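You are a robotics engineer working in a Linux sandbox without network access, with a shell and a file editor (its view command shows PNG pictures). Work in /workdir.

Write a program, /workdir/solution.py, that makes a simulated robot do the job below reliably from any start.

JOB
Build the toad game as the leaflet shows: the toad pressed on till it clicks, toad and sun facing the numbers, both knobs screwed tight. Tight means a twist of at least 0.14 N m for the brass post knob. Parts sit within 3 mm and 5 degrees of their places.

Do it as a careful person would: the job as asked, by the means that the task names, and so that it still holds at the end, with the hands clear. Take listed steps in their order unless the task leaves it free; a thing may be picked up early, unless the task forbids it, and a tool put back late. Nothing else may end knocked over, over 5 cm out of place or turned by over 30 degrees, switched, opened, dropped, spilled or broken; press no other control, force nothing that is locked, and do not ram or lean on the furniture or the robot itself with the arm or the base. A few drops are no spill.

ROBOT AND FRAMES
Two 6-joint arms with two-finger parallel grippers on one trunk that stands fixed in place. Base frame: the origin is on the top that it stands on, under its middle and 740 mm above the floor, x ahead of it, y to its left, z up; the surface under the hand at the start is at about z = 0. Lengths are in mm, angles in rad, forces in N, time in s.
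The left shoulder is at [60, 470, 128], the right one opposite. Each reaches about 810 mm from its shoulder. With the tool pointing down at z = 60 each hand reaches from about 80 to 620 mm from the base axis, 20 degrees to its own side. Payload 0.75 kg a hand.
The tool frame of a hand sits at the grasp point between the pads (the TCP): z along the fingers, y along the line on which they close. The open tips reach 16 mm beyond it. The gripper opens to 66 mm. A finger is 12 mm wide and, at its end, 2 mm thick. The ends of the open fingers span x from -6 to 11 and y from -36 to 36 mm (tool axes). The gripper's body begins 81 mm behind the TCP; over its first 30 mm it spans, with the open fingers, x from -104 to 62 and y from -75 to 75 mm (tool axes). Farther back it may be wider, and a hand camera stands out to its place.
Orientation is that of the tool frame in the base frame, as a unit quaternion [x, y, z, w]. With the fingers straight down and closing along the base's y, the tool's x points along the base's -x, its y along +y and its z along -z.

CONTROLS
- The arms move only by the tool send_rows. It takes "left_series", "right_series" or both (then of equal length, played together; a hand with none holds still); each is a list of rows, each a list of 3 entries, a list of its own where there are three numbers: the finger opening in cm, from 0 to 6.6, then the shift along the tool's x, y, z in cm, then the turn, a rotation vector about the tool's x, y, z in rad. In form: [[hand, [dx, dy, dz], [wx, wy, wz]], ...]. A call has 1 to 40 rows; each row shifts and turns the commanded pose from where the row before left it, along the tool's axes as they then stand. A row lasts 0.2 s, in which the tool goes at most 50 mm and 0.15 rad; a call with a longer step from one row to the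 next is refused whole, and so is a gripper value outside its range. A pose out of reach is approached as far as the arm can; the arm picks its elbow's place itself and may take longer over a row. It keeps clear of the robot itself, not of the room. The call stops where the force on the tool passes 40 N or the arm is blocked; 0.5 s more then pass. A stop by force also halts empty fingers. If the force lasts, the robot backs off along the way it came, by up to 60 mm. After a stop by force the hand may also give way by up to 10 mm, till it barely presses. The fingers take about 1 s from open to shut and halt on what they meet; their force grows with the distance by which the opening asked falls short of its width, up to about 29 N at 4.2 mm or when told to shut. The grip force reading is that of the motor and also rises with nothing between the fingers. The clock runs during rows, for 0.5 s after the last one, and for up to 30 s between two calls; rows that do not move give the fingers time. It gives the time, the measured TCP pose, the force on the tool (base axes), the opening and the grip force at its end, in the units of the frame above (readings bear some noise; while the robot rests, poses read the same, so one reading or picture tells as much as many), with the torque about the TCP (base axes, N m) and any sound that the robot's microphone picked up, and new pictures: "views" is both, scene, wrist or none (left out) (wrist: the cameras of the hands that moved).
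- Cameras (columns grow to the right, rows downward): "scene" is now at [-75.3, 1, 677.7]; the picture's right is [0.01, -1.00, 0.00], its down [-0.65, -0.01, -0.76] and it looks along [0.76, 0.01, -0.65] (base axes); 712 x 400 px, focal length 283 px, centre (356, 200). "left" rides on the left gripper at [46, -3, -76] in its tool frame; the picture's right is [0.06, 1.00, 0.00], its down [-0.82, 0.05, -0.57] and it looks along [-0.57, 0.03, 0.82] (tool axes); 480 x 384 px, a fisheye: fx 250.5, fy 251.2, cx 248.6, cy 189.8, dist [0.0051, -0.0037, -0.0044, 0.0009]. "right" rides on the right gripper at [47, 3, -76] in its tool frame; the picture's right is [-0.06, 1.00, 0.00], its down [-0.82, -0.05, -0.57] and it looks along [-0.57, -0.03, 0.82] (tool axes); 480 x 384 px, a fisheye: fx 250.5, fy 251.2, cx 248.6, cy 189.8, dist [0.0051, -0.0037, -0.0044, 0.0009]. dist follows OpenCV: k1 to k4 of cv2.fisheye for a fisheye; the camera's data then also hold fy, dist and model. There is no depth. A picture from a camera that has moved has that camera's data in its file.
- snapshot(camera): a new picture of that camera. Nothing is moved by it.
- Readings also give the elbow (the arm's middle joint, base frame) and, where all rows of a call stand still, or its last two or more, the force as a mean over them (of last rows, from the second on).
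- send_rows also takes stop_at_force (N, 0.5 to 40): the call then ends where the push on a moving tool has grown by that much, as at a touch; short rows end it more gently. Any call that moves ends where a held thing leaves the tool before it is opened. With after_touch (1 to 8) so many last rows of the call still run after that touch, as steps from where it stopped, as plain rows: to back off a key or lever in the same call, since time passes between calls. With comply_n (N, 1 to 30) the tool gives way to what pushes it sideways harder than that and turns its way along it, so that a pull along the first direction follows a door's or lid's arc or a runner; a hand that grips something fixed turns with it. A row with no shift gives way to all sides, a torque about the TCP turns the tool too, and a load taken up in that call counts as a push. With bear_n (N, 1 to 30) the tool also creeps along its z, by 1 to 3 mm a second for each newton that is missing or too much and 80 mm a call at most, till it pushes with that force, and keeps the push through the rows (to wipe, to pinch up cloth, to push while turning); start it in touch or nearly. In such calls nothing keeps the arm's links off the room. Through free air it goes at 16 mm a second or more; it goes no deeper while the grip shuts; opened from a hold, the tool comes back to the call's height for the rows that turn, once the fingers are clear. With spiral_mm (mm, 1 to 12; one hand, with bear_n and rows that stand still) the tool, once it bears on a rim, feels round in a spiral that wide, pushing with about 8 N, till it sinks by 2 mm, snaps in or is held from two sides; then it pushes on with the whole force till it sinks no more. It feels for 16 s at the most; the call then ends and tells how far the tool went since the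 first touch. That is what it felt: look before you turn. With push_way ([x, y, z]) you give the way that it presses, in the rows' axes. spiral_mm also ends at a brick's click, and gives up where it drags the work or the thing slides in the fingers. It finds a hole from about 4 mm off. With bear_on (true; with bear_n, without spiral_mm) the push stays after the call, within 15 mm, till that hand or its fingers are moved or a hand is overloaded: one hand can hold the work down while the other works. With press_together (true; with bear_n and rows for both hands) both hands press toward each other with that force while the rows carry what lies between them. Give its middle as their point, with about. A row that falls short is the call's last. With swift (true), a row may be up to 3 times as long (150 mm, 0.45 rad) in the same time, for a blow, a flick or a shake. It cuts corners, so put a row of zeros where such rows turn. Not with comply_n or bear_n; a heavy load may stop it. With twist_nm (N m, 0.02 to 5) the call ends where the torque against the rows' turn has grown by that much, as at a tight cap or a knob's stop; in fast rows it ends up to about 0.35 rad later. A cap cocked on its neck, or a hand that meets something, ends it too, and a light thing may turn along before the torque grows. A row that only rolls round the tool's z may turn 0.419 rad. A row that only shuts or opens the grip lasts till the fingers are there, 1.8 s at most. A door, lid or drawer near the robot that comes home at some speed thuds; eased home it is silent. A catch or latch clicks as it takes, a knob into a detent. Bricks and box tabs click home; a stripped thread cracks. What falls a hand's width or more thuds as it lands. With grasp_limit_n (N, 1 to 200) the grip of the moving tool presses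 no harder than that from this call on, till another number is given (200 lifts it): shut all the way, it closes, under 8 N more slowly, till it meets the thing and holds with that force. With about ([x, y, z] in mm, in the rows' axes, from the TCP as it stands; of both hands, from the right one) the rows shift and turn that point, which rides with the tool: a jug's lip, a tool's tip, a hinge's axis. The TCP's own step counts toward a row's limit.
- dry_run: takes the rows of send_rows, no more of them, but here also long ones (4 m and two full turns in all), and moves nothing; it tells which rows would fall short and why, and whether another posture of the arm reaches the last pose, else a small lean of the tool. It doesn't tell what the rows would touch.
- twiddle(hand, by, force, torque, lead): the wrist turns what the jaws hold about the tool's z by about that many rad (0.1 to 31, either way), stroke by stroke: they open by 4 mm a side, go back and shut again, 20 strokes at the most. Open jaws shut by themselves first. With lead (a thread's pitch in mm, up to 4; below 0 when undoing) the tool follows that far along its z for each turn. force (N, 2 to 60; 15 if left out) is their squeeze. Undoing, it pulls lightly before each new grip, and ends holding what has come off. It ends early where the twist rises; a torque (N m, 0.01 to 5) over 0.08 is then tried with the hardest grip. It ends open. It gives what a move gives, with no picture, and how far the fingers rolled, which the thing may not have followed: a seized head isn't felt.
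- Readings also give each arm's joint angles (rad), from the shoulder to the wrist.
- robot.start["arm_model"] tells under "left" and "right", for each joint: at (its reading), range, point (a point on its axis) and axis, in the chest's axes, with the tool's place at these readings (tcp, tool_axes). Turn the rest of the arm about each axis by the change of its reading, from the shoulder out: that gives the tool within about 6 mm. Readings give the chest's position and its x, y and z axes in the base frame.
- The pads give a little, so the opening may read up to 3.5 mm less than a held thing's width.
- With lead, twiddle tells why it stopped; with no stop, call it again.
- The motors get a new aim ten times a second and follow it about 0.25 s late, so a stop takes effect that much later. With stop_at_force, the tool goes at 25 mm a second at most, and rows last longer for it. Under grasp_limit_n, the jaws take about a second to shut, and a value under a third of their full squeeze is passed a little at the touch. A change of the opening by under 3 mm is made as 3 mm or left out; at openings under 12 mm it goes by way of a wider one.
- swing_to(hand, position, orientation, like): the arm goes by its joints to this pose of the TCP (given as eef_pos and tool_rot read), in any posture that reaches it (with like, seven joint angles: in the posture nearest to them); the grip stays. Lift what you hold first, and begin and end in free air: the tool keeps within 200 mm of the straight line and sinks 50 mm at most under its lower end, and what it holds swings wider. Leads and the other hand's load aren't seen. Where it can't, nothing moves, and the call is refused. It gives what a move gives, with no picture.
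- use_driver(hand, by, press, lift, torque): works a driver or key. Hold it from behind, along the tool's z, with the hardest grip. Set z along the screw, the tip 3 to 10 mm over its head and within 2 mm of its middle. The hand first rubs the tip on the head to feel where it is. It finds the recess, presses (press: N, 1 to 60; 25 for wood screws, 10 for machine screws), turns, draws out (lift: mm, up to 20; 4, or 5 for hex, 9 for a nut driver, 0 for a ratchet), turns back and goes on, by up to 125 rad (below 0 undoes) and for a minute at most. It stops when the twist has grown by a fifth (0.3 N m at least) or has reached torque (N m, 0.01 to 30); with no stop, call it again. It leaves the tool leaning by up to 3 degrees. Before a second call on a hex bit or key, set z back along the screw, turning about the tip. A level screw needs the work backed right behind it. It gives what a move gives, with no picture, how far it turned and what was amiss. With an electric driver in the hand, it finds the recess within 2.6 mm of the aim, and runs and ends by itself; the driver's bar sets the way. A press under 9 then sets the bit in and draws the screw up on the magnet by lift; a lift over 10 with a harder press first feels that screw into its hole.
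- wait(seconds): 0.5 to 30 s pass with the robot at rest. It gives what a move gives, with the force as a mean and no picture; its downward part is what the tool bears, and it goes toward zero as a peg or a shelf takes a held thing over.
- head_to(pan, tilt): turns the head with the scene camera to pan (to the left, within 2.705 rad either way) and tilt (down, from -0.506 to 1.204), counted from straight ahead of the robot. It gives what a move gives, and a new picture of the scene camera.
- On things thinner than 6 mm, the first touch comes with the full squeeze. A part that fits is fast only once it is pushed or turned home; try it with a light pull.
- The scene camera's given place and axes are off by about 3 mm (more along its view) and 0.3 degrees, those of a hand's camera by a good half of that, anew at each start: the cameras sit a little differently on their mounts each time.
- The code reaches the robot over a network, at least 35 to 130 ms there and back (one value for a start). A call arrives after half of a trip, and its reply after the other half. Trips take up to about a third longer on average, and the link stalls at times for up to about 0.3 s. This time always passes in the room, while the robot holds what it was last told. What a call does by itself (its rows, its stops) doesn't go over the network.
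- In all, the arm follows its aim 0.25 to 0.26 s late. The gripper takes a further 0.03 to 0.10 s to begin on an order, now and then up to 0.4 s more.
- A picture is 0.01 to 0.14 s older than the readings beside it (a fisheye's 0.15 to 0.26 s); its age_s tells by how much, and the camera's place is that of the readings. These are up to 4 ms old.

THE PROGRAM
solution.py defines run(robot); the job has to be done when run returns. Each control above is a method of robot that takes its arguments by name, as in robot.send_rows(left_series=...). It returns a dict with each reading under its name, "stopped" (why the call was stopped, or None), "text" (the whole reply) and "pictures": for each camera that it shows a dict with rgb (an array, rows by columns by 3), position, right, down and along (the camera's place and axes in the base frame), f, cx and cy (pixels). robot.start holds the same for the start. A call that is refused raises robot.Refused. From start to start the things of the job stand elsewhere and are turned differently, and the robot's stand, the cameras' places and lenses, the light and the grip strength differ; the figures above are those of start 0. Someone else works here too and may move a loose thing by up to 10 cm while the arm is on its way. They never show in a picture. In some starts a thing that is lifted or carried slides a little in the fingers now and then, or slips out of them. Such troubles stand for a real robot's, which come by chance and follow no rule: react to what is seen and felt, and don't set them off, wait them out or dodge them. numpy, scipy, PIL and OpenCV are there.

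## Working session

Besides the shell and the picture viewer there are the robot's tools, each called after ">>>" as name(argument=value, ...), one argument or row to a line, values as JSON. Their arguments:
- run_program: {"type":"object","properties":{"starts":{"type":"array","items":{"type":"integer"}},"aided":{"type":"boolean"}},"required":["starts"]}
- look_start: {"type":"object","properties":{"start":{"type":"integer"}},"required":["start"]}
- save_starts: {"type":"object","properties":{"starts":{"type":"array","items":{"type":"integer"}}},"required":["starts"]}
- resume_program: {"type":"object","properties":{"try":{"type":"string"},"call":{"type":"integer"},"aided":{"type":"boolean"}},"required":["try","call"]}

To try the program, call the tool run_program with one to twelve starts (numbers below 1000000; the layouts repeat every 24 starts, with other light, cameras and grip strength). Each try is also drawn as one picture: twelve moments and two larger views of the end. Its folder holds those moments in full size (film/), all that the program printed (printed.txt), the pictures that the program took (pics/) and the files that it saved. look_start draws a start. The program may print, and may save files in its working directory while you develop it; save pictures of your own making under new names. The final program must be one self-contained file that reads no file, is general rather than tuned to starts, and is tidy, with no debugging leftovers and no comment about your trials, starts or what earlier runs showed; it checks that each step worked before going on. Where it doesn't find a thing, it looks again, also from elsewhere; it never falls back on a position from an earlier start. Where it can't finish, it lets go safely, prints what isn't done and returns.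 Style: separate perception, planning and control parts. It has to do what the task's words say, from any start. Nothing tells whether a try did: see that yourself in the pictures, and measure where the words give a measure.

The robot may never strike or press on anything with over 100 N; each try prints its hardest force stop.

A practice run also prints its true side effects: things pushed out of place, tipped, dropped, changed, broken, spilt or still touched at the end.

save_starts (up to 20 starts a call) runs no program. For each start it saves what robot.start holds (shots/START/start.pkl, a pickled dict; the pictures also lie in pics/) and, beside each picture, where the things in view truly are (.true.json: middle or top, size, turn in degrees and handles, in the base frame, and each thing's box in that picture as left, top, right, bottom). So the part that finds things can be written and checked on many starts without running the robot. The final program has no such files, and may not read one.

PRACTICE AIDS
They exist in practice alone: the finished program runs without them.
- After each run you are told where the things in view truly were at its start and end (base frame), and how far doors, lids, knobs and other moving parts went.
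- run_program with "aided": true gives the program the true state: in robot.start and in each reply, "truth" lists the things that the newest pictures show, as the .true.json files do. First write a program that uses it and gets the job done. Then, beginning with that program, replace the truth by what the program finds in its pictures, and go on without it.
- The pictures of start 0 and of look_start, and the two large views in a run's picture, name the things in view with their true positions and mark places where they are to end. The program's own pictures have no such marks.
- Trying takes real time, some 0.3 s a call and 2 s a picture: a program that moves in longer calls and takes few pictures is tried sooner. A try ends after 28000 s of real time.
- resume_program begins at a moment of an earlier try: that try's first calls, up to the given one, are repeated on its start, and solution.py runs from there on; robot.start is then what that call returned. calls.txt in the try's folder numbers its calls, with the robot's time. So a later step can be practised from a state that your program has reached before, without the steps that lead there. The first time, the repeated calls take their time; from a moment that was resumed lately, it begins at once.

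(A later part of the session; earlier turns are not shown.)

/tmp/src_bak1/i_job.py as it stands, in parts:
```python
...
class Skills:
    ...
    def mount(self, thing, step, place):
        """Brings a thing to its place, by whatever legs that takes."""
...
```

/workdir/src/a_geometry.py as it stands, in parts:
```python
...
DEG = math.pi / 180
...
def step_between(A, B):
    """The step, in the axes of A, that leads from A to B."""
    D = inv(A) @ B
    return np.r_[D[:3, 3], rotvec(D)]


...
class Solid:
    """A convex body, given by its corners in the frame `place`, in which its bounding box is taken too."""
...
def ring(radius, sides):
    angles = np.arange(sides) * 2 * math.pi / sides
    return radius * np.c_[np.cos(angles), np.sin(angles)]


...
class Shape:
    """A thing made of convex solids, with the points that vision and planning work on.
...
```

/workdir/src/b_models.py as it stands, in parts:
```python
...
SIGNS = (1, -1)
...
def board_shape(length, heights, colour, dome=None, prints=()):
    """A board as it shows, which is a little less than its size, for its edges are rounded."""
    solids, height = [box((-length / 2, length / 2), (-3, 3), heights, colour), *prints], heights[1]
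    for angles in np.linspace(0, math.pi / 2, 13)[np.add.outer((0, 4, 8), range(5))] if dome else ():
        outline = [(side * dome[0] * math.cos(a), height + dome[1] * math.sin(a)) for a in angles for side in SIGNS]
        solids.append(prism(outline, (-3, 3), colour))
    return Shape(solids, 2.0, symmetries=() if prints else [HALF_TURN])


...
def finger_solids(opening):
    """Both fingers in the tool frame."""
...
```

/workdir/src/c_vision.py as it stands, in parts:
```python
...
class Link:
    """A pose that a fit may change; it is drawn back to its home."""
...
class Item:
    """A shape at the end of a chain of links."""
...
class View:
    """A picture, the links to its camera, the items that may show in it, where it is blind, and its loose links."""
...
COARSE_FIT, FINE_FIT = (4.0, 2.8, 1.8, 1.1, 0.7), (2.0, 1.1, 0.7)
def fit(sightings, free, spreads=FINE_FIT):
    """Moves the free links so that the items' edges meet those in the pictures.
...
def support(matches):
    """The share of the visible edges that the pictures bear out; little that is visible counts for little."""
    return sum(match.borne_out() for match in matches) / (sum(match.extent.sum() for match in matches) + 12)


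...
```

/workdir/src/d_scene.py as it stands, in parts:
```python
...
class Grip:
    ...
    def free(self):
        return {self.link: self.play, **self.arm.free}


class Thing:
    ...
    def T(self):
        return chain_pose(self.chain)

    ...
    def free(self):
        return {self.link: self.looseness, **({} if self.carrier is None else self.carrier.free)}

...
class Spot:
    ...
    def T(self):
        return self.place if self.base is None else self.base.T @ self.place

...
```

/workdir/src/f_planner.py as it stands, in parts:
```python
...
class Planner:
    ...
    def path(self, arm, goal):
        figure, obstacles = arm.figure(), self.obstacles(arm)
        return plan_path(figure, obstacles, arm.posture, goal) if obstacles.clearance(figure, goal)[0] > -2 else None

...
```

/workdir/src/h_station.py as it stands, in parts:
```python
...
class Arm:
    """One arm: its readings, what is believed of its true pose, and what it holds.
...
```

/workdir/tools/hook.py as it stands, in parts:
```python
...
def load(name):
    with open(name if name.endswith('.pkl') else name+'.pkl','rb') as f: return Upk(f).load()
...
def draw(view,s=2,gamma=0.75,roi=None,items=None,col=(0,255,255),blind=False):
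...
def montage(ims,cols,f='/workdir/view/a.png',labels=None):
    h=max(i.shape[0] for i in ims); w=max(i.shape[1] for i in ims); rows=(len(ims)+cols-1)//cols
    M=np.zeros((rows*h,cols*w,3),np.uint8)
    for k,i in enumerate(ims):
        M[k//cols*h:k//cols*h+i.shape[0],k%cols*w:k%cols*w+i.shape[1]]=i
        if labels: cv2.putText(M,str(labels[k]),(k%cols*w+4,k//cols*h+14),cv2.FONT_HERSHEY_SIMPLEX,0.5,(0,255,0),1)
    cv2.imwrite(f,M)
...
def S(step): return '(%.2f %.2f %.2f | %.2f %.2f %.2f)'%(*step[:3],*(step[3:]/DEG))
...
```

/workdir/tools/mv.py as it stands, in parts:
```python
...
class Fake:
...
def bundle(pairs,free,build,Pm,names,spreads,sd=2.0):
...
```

View /workdir/view/a.png

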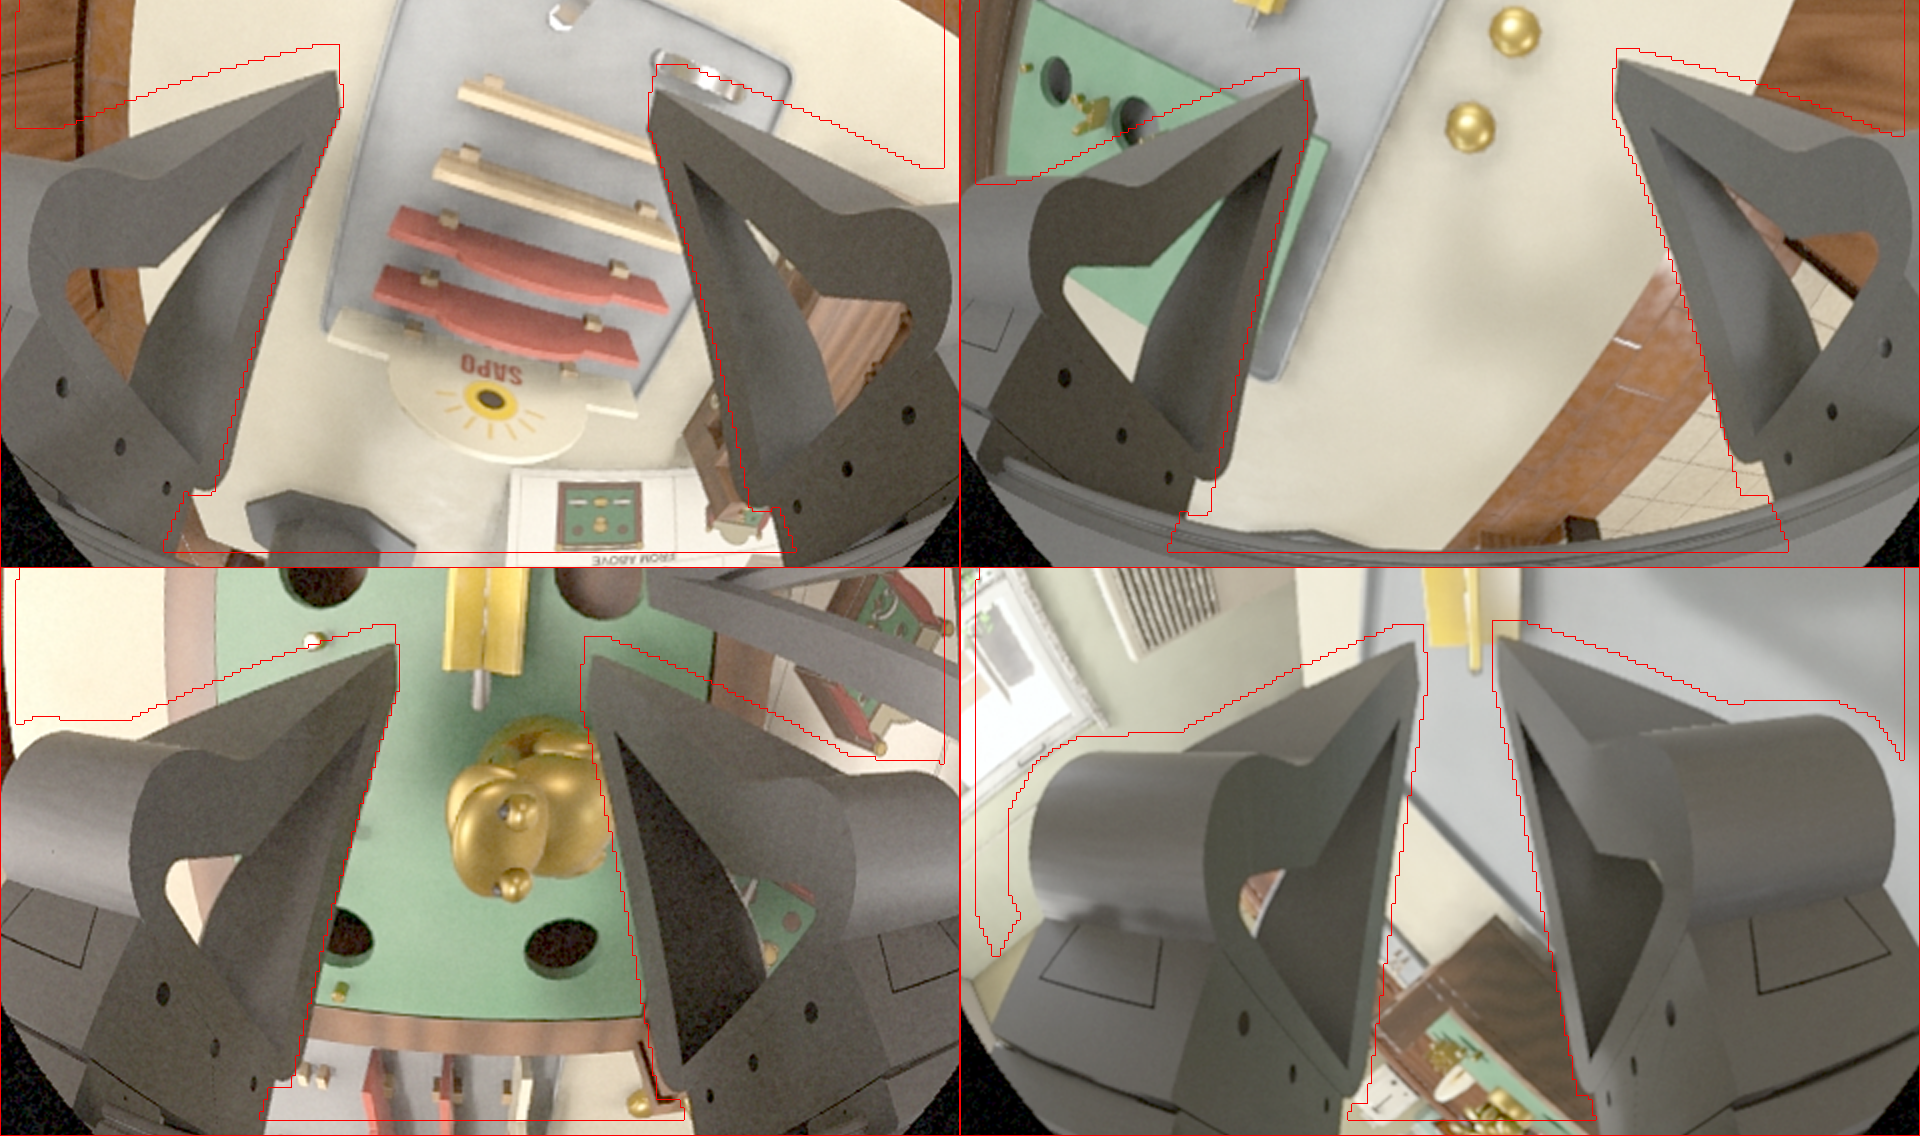

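```bash
cd /workdir; ls shots | wc -l; cat > /tmp/t1.py <<'E'
exec(open('/workdir/tools/mv.py').read())
ims=[]
for n in (0,5):
  st=Fake(n).start
  for side in ('left','right'):
    a=Arm(side,st)
    it=Item(Shape(finger_solids(a.opening),2.0),[])
    v=View(a.picture,[a.mount],[it])
    m=fit([(v,it)],{a.mount:(1.8,0.2)},(8,5.6)+COARSE_FIT)
    print(n,side,a.opening,S(step_between(a.nominal_mount,a.mount.T)),support(m))
    ims.append(draw(v,2,0.45,items=[it])[200:])
montage(ims,2)
E
python3 /tmp/t1.py; sed -n 1,300p src/a_geometry.py | grep -n "class Solid" -A60 | head -150
```

```text
40
0 left 66.0 (0.68 -0.91 -0.33 | -0.50 0.11 -0.05) 0.6968552599585903
0 right 66.0 (0.27 -1.46 -2.41 | -0.58 0.04 -0.14) 0.6819797771938176
5 left 66.0 (0.38 -1.71 -3.35 | -0.51 -0.06 -0.01) 0.7319366552090522
5 right 66.0 (-2.68 -4.06 -5.11 | -0.62 -0.04 -0.18) 0.7337699203644767
138:class Solid:
139-    """A convex body, given by its corners in the frame `place`, in which its bounding box is taken too."""
140-
141-    def __init__(self, corners, colour, place=np.eye(4), edges=True):
142-        low, high = np.min(corners, axis=0), np.max(corners, axis=0)
143-        self.box_pose, self.box_half = place @ pose(position=(low + high) / 2), (high - low) / 2
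144-        self.corners = apply(place, corners)
145-        self.colour, self.has_edges = colour, edges
146-        self.hull = ConvexHull(self.corners)
147-        _, first = np.unique(self.hull.equations.round(4) + 0.0, axis=0, return_index=True)
148-        self.planes = self.hull.equations[first]
149-        self.centre = (self.corners.min(0) + self.corners.max(0)) / 2
150-        self.radius = np.linalg.norm(self.corners - self.centre, axis=1).max()
151-
152-    def depth(self, points):
153-        """Below zero inside; outside, a lower bound of the distance."""
154-        return (points @ self.planes[:, :3].T + self.planes[:, 3]).max(-1)
155-
156-    def creases(self):
157-        """Each edge as its two ends and the normals of its two faces."""
158-        hull = self.hull
159-        for i, others in enumerate(hull.neighbors):
160-            for k, j in enumerate(others):
161-                a, b = hull.equations[i, :3], hull.equations[j, :3]
162-                if i < j and a @ b < 0.9999:
163-                    p, q = self.corners[np.delete(hull.simplices[i], k)]
164-                    yield p, q, a, b
165-
166-    def skin(self, spacing):
167-        """Points spread evenly over the faces, with their normals."""
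168-        a, b, c = self.corners[self.hull.simplices].transpose(1, 0, 2)
169-        area = np.cumsum(np.linalg.norm(np.cross(b - a, c - a), axis=1) / 2)
170-        k = np.arange(int(area[-1] / spacing ** 2) + 1)
171-        face = np.searchsorted(area, (k + 0.5) / len(k) * area[-1])
172-        u, v = np.sqrt((0.5 + k * 0.7548777) % 1)[:, None], ((0.5 + k * 0.5698403) % 1)[:, None]
173-        return (1 - u) * a[face] + u * (1 - v) * b[face] + u * v * c[face], self.hull.equations[face, :3]
174-
175-    def crossing(self, eye, rays):
176-        """Where the rays eye + t * ray enter and leave."""
177-        slope = rays @ self.planes[:, :3].T
178-        height = eye @ self.planes[:, :3].T + self.planes[:, 3]
179-        t = -height / np.where(np.abs(slope) < 1e-9, 1e-9, slope)
180-        entering = slope <= -1e-9
181-        return np.where(entering, t, -np.inf).max(1), np.where(entering, np.inf, t).min(1)
182-
183-
184-def box(xs, ys, zs, colour, **options):
185-    return Solid(list(itertools.product(xs, ys, zs)), colour, **options)
186-
187-
188-def prism(outline, ys, colour, **options):
189-    """A convex outline in x and z, drawn out along y."""
190-    return Solid([(x, y, z) for x, z in outline for y in ys], colour, **options)
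191-
192-
193-def ring(radius, sides):
194-    angles = np.arange(sides) * 2 * math.pi / sides
195-    return radius * np.c_[np.cos(angles), np.sin(angles)]
196-
197-
198-def lathe(profile, colour, place=np.eye(4), sides=24, stretch=1.0, **options):
```

View /workdir/view/a.png

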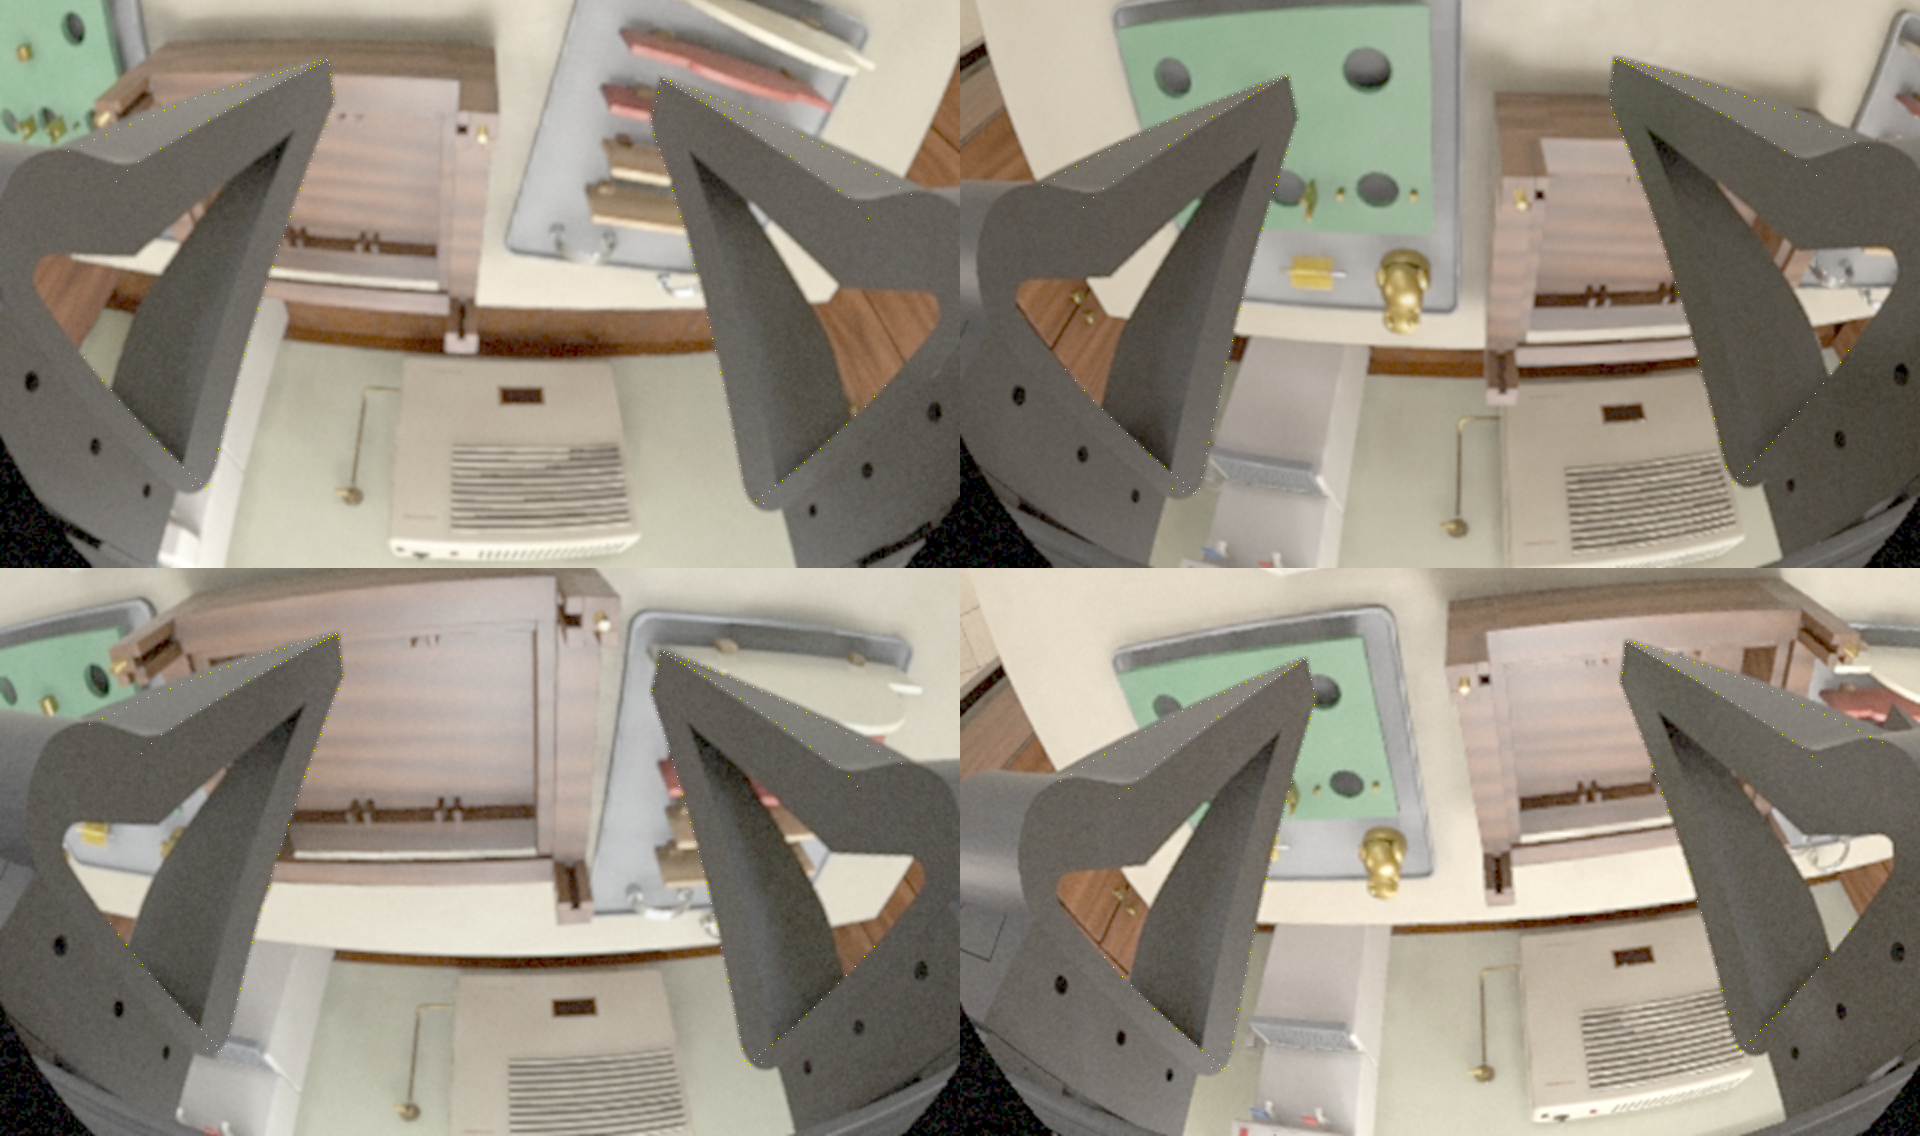

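```bash
cd /workdir; cat > /tmp/t1.py <<'E'
exec(open('/workdir/tools/mv.py').read())
R=[]
for n in sorted(int(x) for x in os.listdir('shots') if x.isdigit()):
  st=Fake(n).start
  for side in ('left','right'):
    a=Arm(side,st)
    it=Item(Shape(finger_solids(a.opening),2.0),[])
    v=View(a.picture,[a.mount],[it])
    m=fit([(v,it)],{a.mount:(2.5,0.2)},(11,8,5.6)+COARSE_FIT)
    s=step_between(a.nominal_mount,a.mount.T); R.append(np.r_[a.mount.T[:3,3]-a.nominal_mount[:3,3],s[3:]/DEG,support(m),a.opening,a.nominal_mount[:3,3]])
R=np.array(R)
for k in (0,1): print(R[k::2].mean(0),R[k::2].std(0),sep='\n')
print(np.sort(R[:,6])[:10]); print(R[:12])
E
python3 /tmp/t1.py
```

```text
[  3.48  -0.06  -0.94  -0.51   0.02   0.04   0.69  65.98  46.5   -2.75 -75.57]
[1.38 1.15 1.75 0.15 0.1  0.12 0.04 0.07 0.53 0.56 0.17]
[  3.66  -0.16  -0.91  -0.54   0.01  -0.07   0.7   65.98  46.38   2.77 -75.88]
[1.83 1.25 1.69 0.08 0.08 0.09 0.02 0.07 0.52 0.49 0.19]
[0.55 0.61 0.63 0.65 0.65 0.65 0.66 0.66 0.66 0.66]
[[  0.99   0.6    0.27  -0.51   0.13  -0.05   0.7   66.    47.39  -2.98 -75.56]
 [  2.62   0.42  -1.09  -0.62   0.05  -0.11   0.69  66.    46.08   3.41 -75.87]
 [  1.25   0.93  -0.47  -0.65  -0.1    0.11   0.68  66.1   45.94  -2.54 -75.69]
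 [  2.45   0.42   0.24  -0.49   0.15  -0.19   0.66  66.1   46.6    2.17 -76.25]
 [  3.46  -0.24  -1.61  -0.16  -0.03   0.     0.61  66.    45.83  -2.45 -75.57]
 [ -1.42   0.78  -0.74  -0.57  -0.03  -0.22   0.68  66.    48.18   2.48 -75.22]
 [  5.11  -0.45  -0.68  -0.53  -0.03  -0.05   0.65  65.9   45.74  -2.7  -75.59]
 [  0.83   2.21  -1.16  -0.53  -0.03   0.05   0.69  65.9   46.8    2.43 -75.86]
 [  4.47  -1.34  -1.69  -0.46   0.3    0.09   0.71  66.    46.19  -2.12 -75.37]
 [  3.41   0.6   -2.34  -0.6    0.02  -0.1    0.71  66.    46.5    2.12 -75.94]
 [  3.35   0.17  -1.76  -0.53  -0.06  -0.01   0.73  66.    47.04  -3.42 -75.77]
 [  6.51  -2.4   -1.79  -0.67   0.02  -0.17   0.74  66.    45.99   3.26 -75.89]]
```

```bash
cd /workdir; cat > /tmp/t1.py <<'E'
exec(open('/workdir/tools/mv.py').read())
def build(p,opening=66):
    def inner(z): return p['y0']+p['sl']/100*(14-z)
    sections=((p['zt'],(p['a0'],p['b0']),p['t0']),(-15,(p['a1'],p['b1']),p['t1']),(-40,(p['a2'],p['b2']),p['t2']),(p['z3'],(p['a3'],p['b2']),16))
    blade=[(x,inner(z)+t,z) for z,xs,th in sections for x in xs for t in (0,th)]
    lobe=[(p['lx']+x,inner(z+p['lz'])+t,z+p['lz']) for x,z in ring(9.3,12) for t in (0,16.5)]
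    root=[(x,y,z) for x in (-19,18) for z in (-80,-58) for y in (inner(z),25)]
    return Shape([Solid(np.add(c,(0,opening/2,0))*(1,side,1),'dark',edges=c is blade) for c in (blade,lobe,root) for side in SIGNS],1.5)
Pm=dict(y0=0,sl=10,zt=15,a0=-2.3,b0=8,t0=1.3,a1=-12,b1=14.6,t1=9,a2=-20.6,b2=19.8,t2=14.5,a3=-25.8,z3=-56,lx=17.5,lz=-51)
pairs=[];free={};arms=[]
for n in sorted(int(x) for x in os.listdir('shots') if x.isdigit()):
  st=Fake(n).start
  for side in ('left','right'):
    a=Arm(side,st); it=Item(build(Pm) if not pairs else pairs[0][1].shape,[])
    v=View(a.picture,[a.mount],[it])
    fit([(v,it)],{a.mount:(2.5,0.2)},(11,8,5.6)+COARSE_FIT)
    pairs.append((v,it,1)); free[a.mount]=(1.6,0.17); arms.append(a)
for k in range(3):
    bundle(pairs,free,build,Pm,['y0','sl','zt','a0','b0','t0','a1','b1','t1','a2','b2','t2','a3'],(1.5,1,0.7,0.7),sd=3.0)
    R=np.array([np.r_[a.mount.T[:3,3]-a.nominal_mount[:3,3],step_between(a.nominal_mount,a.mount.T)[3:]/DEG] for a in arms])
    print(R.mean(0),R.std(0))
montage([draw(v,3,0.45,items=[it])[330:] for v,it,_ in pairs[10:12]],1)
E
time python3 /tmp/t1.py
```

```text
support 0.80 y0=1.47(0.30) sl=8.56(0.28) zt=18.52(0.60) a0=-3.12(0.40) b0=7.07(0.34) t0=1.55(0.10) a1=-12.00(3.00) b1=12.59(0.22) t1=18.52(0.34) a2=-22.73(0.50) b2=18.96(0.23) t2=16.51(0.14) a3=-27.58(0.50)
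[ 0.03 -0.07 -0.48 -0.06 -0.02  0.03] [1.62 1.14 1.73 0.08 0.07 0.1 ]
support 0.84 y0=1.20(0.11) sl=8.74(0.22) zt=17.97(0.19) a0=-2.84(0.10) b0=7.28(0.07) t0=0.97(0.22) a1=-12.00(3.00) b1=13.27(0.19) t1=16.12(0.66) a2=-22.46(0.27) b2=19.00(0.06) t2=20.94(0.14) a3=-27.45(0.33)
[-0.04 -0.06 -0.41 -0.05 -0.02  0.03] [1.6  1.14 1.73 0.08 0.08 0.1 ]
support 0.84 y0=0.00(0.32) sl=9.07(0.29) zt=15.68(0.63) a0=-1.41(0.42) b0=8.45(0.35) t0=1.63(0.10) a1=-11.92(0.55) b1=14.52(0.28) t1=12.85(0.63) a2=-20.59(0.52) b2=19.62(0.24) t2=20.75(0.19) a3=-25.69(0.52)
[-0.03 -0.05  0.07 -0.04 -0.02  0.03] [1.57 1.14 1.69 0.08 0.08 0.1 ]
real	0m8.144s
user	0m12.891s
sys	0m0.283s
```

```bash
cd /workdir; sed -n 40,149p src/e_kinematics.py; python3 - <<'E'
import re
s=open('/tmp/t1.py').read()
a=s.index('def build'); b=s.index('pairs=[]')
s=s[:a]+'''def build(p,opening=66):
    def inner(z): return p['y0']+p['sl']/100*(16-z)
    ends=((p['zt'],p['a0'],p['t0']),(p['zt'],p['b0'],p['t0']),(-40,p['b2'],p['t2']),(-56,p['a3'],16))
    blade=[(x,inner(z)+t,z) for z,x,th in ends for t in (0,th)]
    lobe=[(p['lx']+x,inner(z+p['lz'])+t,z+p['lz']) for x,z in ring(9.3,12) for t in (0,16.5)]
    root=[(x,y,z) for x in (-19,18) for z in (-80,-58) for y in (inner(z),25)]
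    return Shape([Solid(np.add(c,(0,opening/2,0))*(1,side,1),'dark',edges=c is blade) for c in (blade,lobe,root) for side in SIGNS],1.5)
Pm=dict(y0=0,sl=9,zt=15.7,a0=-1.4,b0=8.4,t0=1.6,b2=19.6,t2=20,a3=-25.7,lx=17.5,lz=-51)
'''+s[b:]
s=s.replace("['y0','sl','zt','a0','b0','t0','a1','b1','t1','a2','b2','t2','a3']","['sl','zt','a0','b0','t0','b2','t2','a3']")
open('/tmp/t1.py','w').write(s)
E
python3 /tmp/t1.py
```

```text
            balls = shape_balls(load)
            hand.append(np.c_[apply(grip, balls[:, :3]), balls[:, 3]])
        margin = (0, 0, 0, self.LINK_MARGIN)
        self.groups = {1: UPPER_BALLS + margin, 2: FOREARM_BALLS + margin, 6: np.vstack(hand)}
        self.radii = np.concatenate([balls[:, 3] for balls in self.groups.values()])

    def centres(self, q):
        frames = self.linkage.frames(q)
        return np.concatenate([apply(frames[k], balls[:, :3]) for k, balls in self.groups.items()], axis=-2)


class Obstacles:
    """The table, shapes at poses as their boxes, and balls."""
    FAR = 40.0

    def __init__(self, placed, balls=None):
        self.groups = [(inv(T), shape, inv(shape.box_poses)) for shape, T in placed]
        self.balls = balls

    def gaps(self, centres, radii, table=0.0):
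        """The free space round each ball, told up to FAR; the table is taken to be at a height."""
        points, radii = centres.reshape(-1, 3), np.broadcast_to(radii, centres.shape[:-1]).ravel()
        gaps = np.minimum(points[:, 2] - table - radii, self.FAR)
        for back, shape, box_backs in self.groups:
            local = apply(back, points)
            outside = np.maximum(np.maximum(shape.low - local, local - shape.high), 0)
            near = np.flatnonzero(np.linalg.norm(outside, axis=1) - radii < gaps)
            if len(near):
                beyond = np.abs(apply(box_backs, local[near])) - shape.box_halves[:, None]
                distance = np.linalg.norm(np.maximum(beyond, 0), axis=2) + np.minimum(beyond.max(2), 0)
                gaps[near] = np.minimum(gaps[near], distance.min(0) - radii[near])
        if self.balls is not None:
            gaps = np.minimum(gaps, (cdist(points, self.balls[:, :3]) - self.balls[:, 3]).min(1) - radii)
        return gaps.reshape(centres.shape[:-1])

    def floor(self, points):
        """The height of the highest surface over or under each point."""
        heights = np.zeros(len(points))
        for back, shape, _ in self.groups:
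            tops, down = apply(back, np.c_[points[:, :2], np.full(len(points), 400.0)]), -back[None, :3, 2]
            for solid in shape.solids:
                near = np.flatnonzero(np.linalg.norm(np.cross(tops - solid.centre, down), axis=1) < solid.radius)
                enter, leave = solid.crossing(tops[near], down)
                local, met = tops[near] + enter[:, None] * down, enter < leave
                for x, y, radius, _, _ in shape.holes:
                    met &= np.hypot(local[:, 0] - x, local[:, 1] - y) > radius
                heights[near[met]] = np.maximum(heights[near[met]], 400 - enter[met])
        return heights

    def clearance(self, figure, qs):
        """The least free space round the figure in each posture; -inf for one that is nan or has the wrist over the shoulder."""
        qs = np.atleast_2d(qs)
        least = np.full(len(qs), -np.inf)
        valid = np.flatnonzero(np.isfinite(qs).all(1) & (Linkage.outreach(qs) > 70))
        for k in range(0, len(valid), 64):
            batch = valid[k:k + 64]
            least[batch] = self.gaps(figure.centres(qs[batch]), figure.radii).min(1)
        return least


def joint_distance(a, b):
    """About how far the arm's farthest point travels between two postures."""
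    return np.linalg.norm((a - b) * JOINT_WEIGHT, axis=-1)


def joint_line(a, b, spacing=10.0):
    return np.linspace(a, b, math.ceil(joint_distance(a, b) / spacing) + 2)


def plan_path(figure, obstacles, start, goal, margin=16.0, rounds=400):
    """Postures from start to goal between which straight joint moves are free; None if none are found.

    The margin fades in from what the two ends have themselves.
    """
    at_start, at_goal = np.minimum(obstacles.clearance(figure, np.array([start, goal])) - 1.0, margin)

    def free(a, b):
        line = joint_line(a, b)
        needed = np.minimum(margin, np.minimum(at_start + 0.12 * joint_distance(line, start), at_goal + 0.12 * joint_distance(line, goal)))
        return all(np.all(obstacles.clearance(figure, line[k::step]) >= needed[k::step]) for k, step in ((2, 4), (0, 4), (1, 2)))

    def raised(q):
        postures = figure.linkage.joints(np.array([moved(figure.linkage.tool(q), h * EZ) for h in (40, 80, 130)]))
        return [p for p in (*postures, q - (0, 0.12, 0, 0, 0, 0), q - (0, 0.3, 0, 0, 0, 0)) if np.isfinite(p).all()]

    if free(start, goal):
        return [start, goal]
    random = np.random.default_rng(0)
    trees = [[[start]], [[goal]]]
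    seeds = [q for pair in itertools.zip_longest(raised(start), raised(goal)) for q in pair if q is not None]
    for k in range(rounds):
        spread = np.array([0.3, 0.25, 0.3, 0.4, 0.3, 0.5]) * (1 + k / 100)
        sample = start + random.random() * (goal - start) + spread * random.normal(size=6) - (0, 0.25, 0, 0, 0, 0)
        sample = seeds[k] if k < len(seeds) else np.clip(sample, JOINT_LOW, JOINT_HIGH)
        if obstacles.clearance(figure, sample)[0] < min(margin, max(at_start, at_goal)):
            continue
        branches = []
        for tree in trees:
            nearest = sorted(tree, key=lambda branch: joint_distance(branch[-1], sample))[:2]
            branches.append(next((branch + [sample] for branch in nearest if free(branch[-1], sample)), None))
            tree += [branches[-1]] if branches[-1] else []
        if all(branches):
            path, k = branches[0] + branches[1][-2::-1], 0
            while k < len(path) - 2:
                if free(path[k], path[k + 2]):
                    del path[k + 1]
                else:
                    k += 1
            return path
    return None
support 0.70 sl=8.26(0.14) zt=15.48(0.07) a0=-1.45(0.18) b0=8.43(0.18) t0=2.09(0.08) b2=19.83(0.18) t2=20.30(0.07) a3=-24.86(0.25)
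[-0.   -0.13 -0.3   0.01  0.01  0.04] [1.58 1.18 1.6  0.09 0.08 0.12]
support 0.70 sl=7.93(0.14) zt=15.56(0.07) a0=-1.45(0.18) b0=8.44(0.18) t0=2.03(0.08) b2=19.93(0.18) t2=20.22(0.07) a3=-24.42(0.25)
[-0.   -0.11 -0.23  0.01  0.01  0.04] [1.58 1.18 1.65 0.09 0.08 0.12]
support 0.70 sl=7.64(0.14) zt=15.61(0.07) a0=-1.44(0.18) b0=8.45(0.18) t0=1.99(0.08) b2=20.01(0.18) t2=20.14(0.07) a3=-24.03(0.25)
[-0.   -0.11 -0.17  0.01  0.01  0.05] [1.57 1.17 1.69 0.09 0.08 0.12]
```

View /workdir/view/a.png

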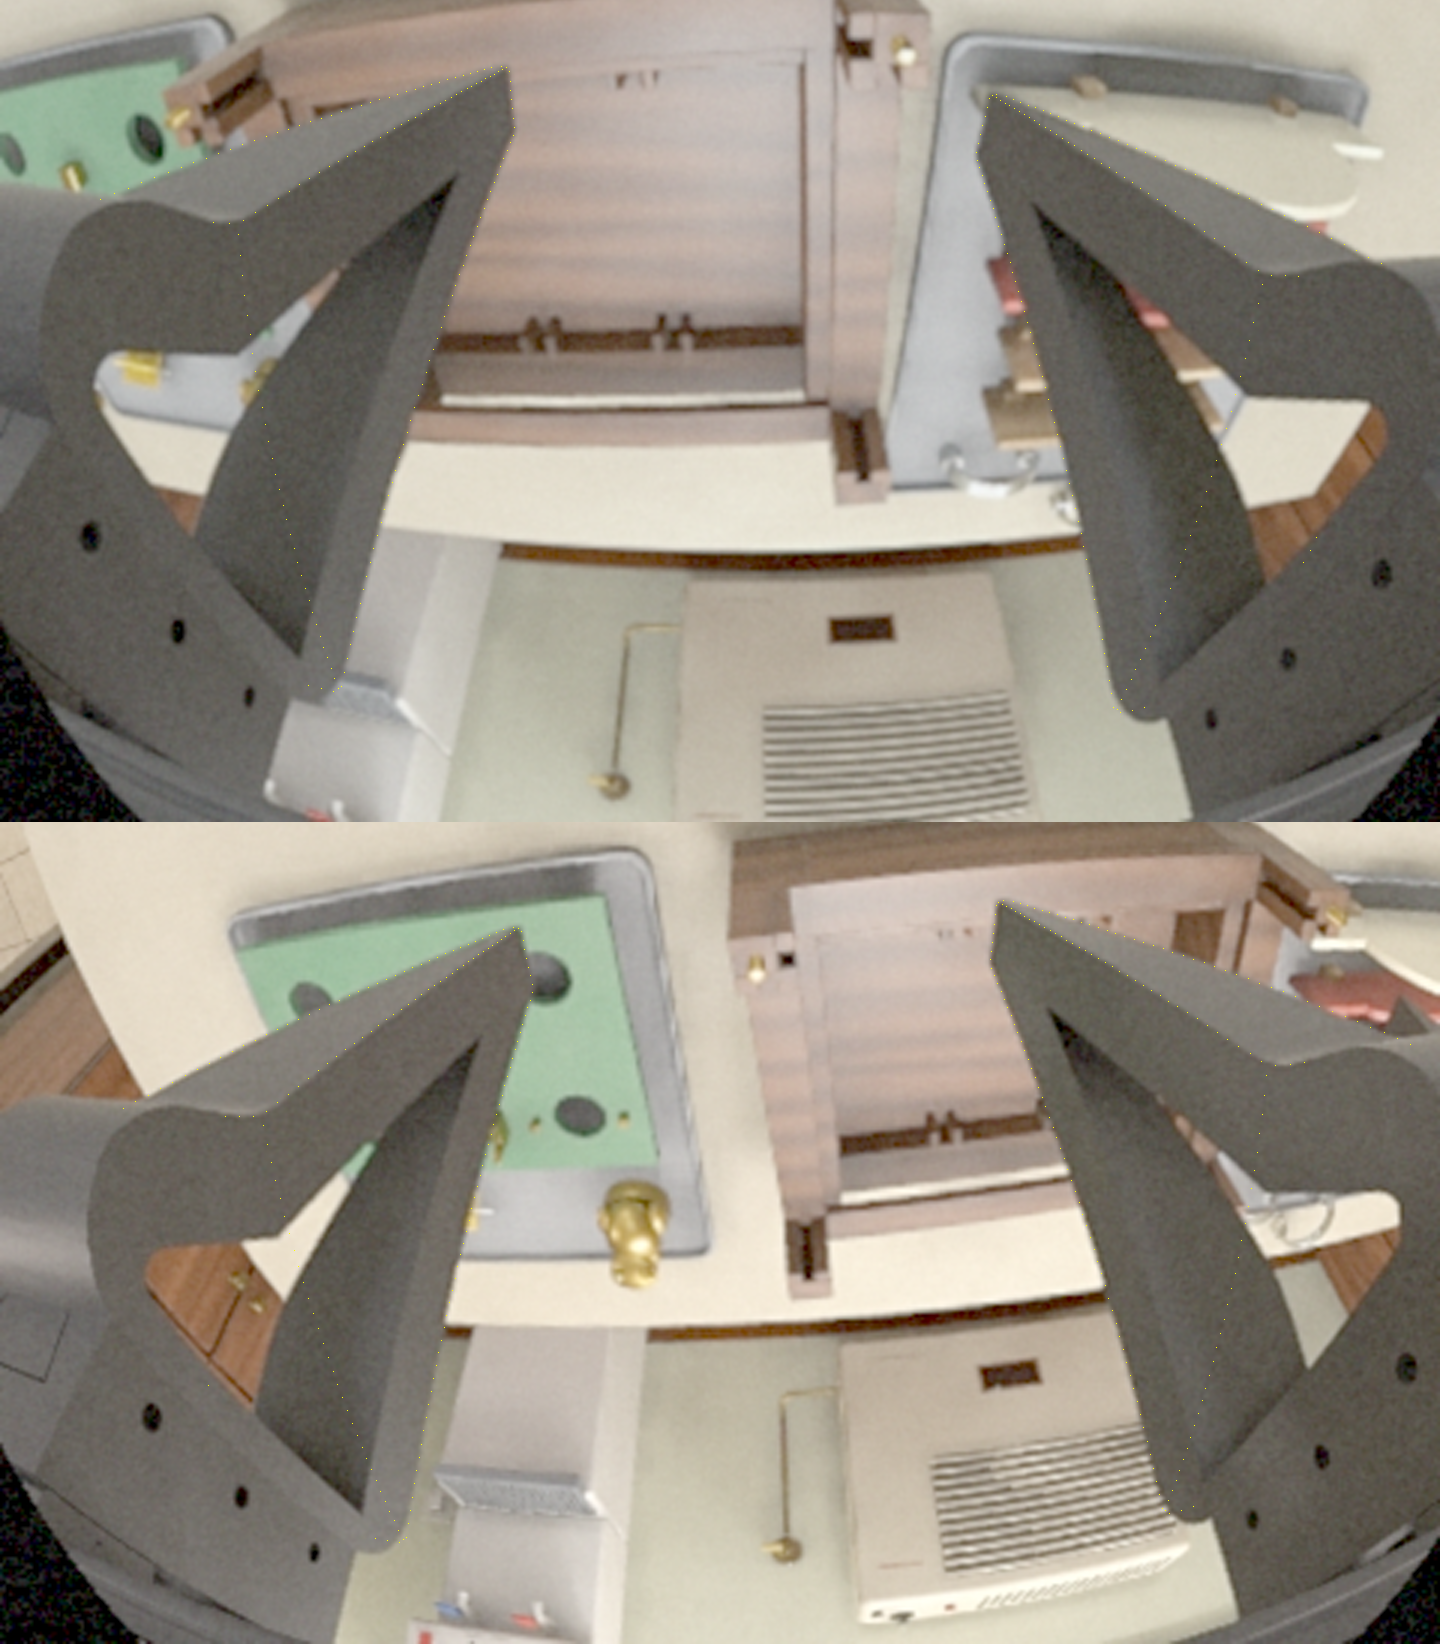

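```bash
cd /workdir; sed -n 36,42p src/e_kinematics.py; grep -n "def finger_balls" -B14 -A22 src/*.py | cut -d- -f3- | head -70
```

```text
    def __init__(self, linkage, opening, load=None, grip=None):
        self.linkage = linkage
        hand = [BODY_BALLS + (0, 0, 0, self.BODY_MARGIN), finger_balls(opening)]
        if load is not None:
            balls = shape_balls(load)
            hand.append(np.c_[apply(grip, balls[:, :3]), balls[:, 3]])
        margin = (0, 0, 0, self.LINK_MARGIN)
    return [(*centre, radius) for centre in np.linspace(start, end, count)]


UPPER_BALLS = np.array(balls_along((0, 0, 70), (0, 0, 260), 25) + balls_along((10, 0, 295), UPPER_ARM, 38))
FOREARM_BALLS = np.array(balls_along((0, 0, 30), (0, 0, 60), 38) + balls_along((0, 0, 90), (0, 0, 180), 25)
                         + balls_along((0, 0, 210), (0, 0, 300), 38))
BODY_BALLS = np.array(balls_along((0, 0, -170), (0, 0, -130), 38) + balls_along((3, -52, -97), (3, 52, -97), 29)
                      + [(-78, 0, -126, 34), (-48, 0, -126, 22), (50, 0, -79, 17), (32, 0, -82, 13)])
FINGER_BALLS = np.array([(x, 0.1 * (14 - z) + radius, z, radius) for z, xs, radius in (
    (14, (-4, 0.5, 5, 9.5), 1.8), (10, (-4, 1, 6, 10.5), 2.0), (5, (-3.5, 1.5, 6.5, 11), 2.5), (-1, (-3, 4.5, 12), 3.2),
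    (-8, (-3, 4.5, 12), 4.0), (-16, (-5, 4, 13), 5.0), (-26, (-7, 4, 15), 6.2), (-38, (-10, 3, 16), 7.8),
    (-52, (-14, 3, 21), 9.5), (-68, (-7, 12), 11.5)) for x in xs])


src/e_kinematics.py:20:def finger_balls(opening):
    return np.vstack([(FINGER_BALLS + (0, opening / 2, 0, 0)) * (1, side, 1, 1) for side in SIGNS])


@functools.cache
def shape_balls(shape):
    """Points of a shape's skin and edges, far enough apart to be few."""
    points = np.vstack([shape.corners, shape.point, shape.skin])
    _, first = np.unique(np.round(points / max(7.0, shape.radius / 7)), axis=0, return_index=True)
    return np.c_[points[first], np.zeros(len(first))]


class Figure:
    """An arm as balls: links and body with a safety margin, fingers at an opening, and what they hold."""
    LINK_MARGIN, BODY_MARGIN = 8.0, 3.0

    def __init__(self, linkage, opening, load=None, grip=None):
        self.linkage = linkage
        hand = [BODY_BALLS + (0, 0, 0, self.BODY_MARGIN), finger_balls(opening)]
        if load is not None:
            balls = shape_balls(load)
            hand.append(np.c_[apply(grip, balls[:, :3]), balls[:, 3]])
        margin = (0, 0, 0, self.LINK_MARGIN)
```

```bash
cd /workdir; python3 - <<'E'
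s=open('/tmp/t1.py').read()
s=s.replace("(-40,p['b2'],p['t2']),(-56,p['a3'],16))","(p['z3'],p['b2'],p['t2']),(p['z3'],p['a3'],16))").replace("b2=19.6,t2=20,a3=-25.7","b2=23.3,t2=25.5,a3=-24.6,z3=-56").replace('sl=9,','sl=8,').replace("'t2','a3']","'t2','a3','z3']").replace('range(3)','range(5)')
s+='''
for run,c,ns in (('042_start130','c46',(('007','011','014','018','021','046'),('025','028','032','036','039','043'))),('043_start124','c46',(('007','011','014','018','021','046'),('025','028','032','036','039','043')))):
    J=load('runs/%s/%s'%(run,c))
    for a,n in zip(J.station.arms,ns):
        print(run,a.side,'calib',S(step_between(a.nominal_mount,a.mount.T)))
        for k in n:
            if not os.path.exists('runs/%s/v%s.pkl'%(run,k)): continue
            pic=load('runs/%s/v%s'%(run,k)).picture; m=Link(a.nominal_mount); it=Item(build(Pm),[]); v=View(pic,[m],[it])
            r=fit([(v,it)],{m:(2.5,0.2)},(11,8,5.6)+COARSE_FIT); print('   ',k,S(step_between(a.nominal_mount,m.T)),'%.2f'%support(r))
'''
open('/tmp/t1.py','w').write(s)
E
python3 /tmp/t1.py
```

```text
support 0.84 sl=8.76(0.29) zt=16.02(0.15) a0=-1.60(0.18) b0=8.32(0.18) t0=1.85(0.08) b2=22.90(0.21) t2=26.41(0.16) a3=-25.84(0.40) z3=-56.07(0.20)
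[ 0.01 -0.06  0.01 -0.03 -0.02  0.03] [1.57 1.14 1.69 0.08 0.07 0.1 ]
support 0.84 sl=8.89(0.29) zt=16.03(0.15) a0=-1.59(0.18) b0=8.33(0.18) t0=1.85(0.08) b2=22.84(0.21) t2=26.49(0.16) a3=-26.02(0.41) z3=-56.02(0.20)
[ 0.   -0.05  0.01 -0.03 -0.02  0.03] [1.57 1.14 1.7  0.08 0.07 0.1 ]
support 0.84 sl=8.91(0.29) zt=16.03(0.15) a0=-1.59(0.18) b0=8.33(0.18) t0=1.85(0.08) b2=22.83(0.21) t2=26.50(0.16) a3=-26.05(0.41) z3=-56.02(0.20)
[ 0.   -0.05  0.01 -0.03 -0.02  0.03] [1.57 1.14 1.7  0.08 0.07 0.1 ]
support 0.84 sl=8.91(0.29) zt=16.03(0.15) a0=-1.59(0.18) b0=8.33(0.18) t0=1.85(0.08) b2=22.83(0.21) t2=26.49(0.16) a3=-26.05(0.41) z3=-56.02(0.20)
[ 0.   -0.05  0.01 -0.03 -0.02  0.03] [1.57 1.14 1.7  0.08 0.08 0.1 ]
support 0.84 sl=8.90(0.29) zt=16.03(0.15) a0=-1.59(0.18) b0=8.33(0.18) t0=1.85(0.08) b2=22.83(0.21) t2=26.49(0.16) a3=-26.04(0.41) z3=-56.02(0.20)
[-0.   -0.05  0.01 -0.03 -0.02  0.03] [1.57 1.14 1.7  0.08 0.08 0.1 ]
042_start130 left calib (0.59 -0.86 -1.48 | -0.02 -0.02 -0.02)
    007 (0.19 -1.51 -2.03 | -0.11 -0.01 -0.20) 0.82
    011 (0.04 -1.51 -2.04 | -0.09 0.06 -0.18) 0.87
    014 (0.20 -1.52 -2.04 | -0.11 -0.05 -0.21) 0.84
    018 (0.06 -1.50 -1.99 | -0.07 0.05 -0.17) 0.80
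    021 (0.28 -1.56 -2.07 | -0.15 -0.07 -0.18) 0.83
    046 (0.17 -1.44 -2.06 | -0.05 -0.02 -0.19) 0.88
042_start130 right calib (-0.76 0.83 -2.69 | -0.03 -0.11 -0.06)
    025 (-0.79 2.54 -4.31 | -0.09 -0.23 -0.08) 0.83
    028 (-0.81 2.57 -4.28 | -0.05 -0.14 -0.03) 0.84
    032 (-0.65 2.47 -4.27 | -0.12 -0.27 -0.05) 0.84
    036 (-0.87 2.44 -4.24 | -0.14 -0.16 -0.07) 0.85
    039 (-0.87 2.49 -4.30 | -0.11 -0.16 -0.05) 0.89
    043 (-0.68 2.50 -4.27 | -0.10 -0.25 -0.02) 0.87
043_start124 left calib (0.73 -1.27 -1.30 | 0.05 0.06 0.00)
    007 (0.02 -1.31 -2.05 | 0.03 0.01 -0.01) 0.87
    014 (-0.04 -1.28 -2.04 | 0.05 0.03 0.03) 0.87
    021 (0.02 -1.28 -2.03 | 0.06 0.00 0.01) 0.89
    046 (0.05 -1.30 -2.00 | 0.05 -0.01 0.05) 0.87
043_start124 right calib (-0.07 -0.21 -0.04 | 0.09 0.02 0.03)
    025 (0.24 -0.30 -0.57 | -0.03 -0.06 0.18) 0.84
    028 (0.32 -0.34 -0.55 | -0.02 -0.04 0.20) 0.80
    032 (0.31 -0.30 -0.50 | -0.00 -0.05 0.16) 0.82
    036 (0.19 -0.33 -0.54 | -0.01 0.00 0.17) 0.78
    039 (0.14 -0.42 -0.57 | -0.08 0.02 0.19) 0.86
```

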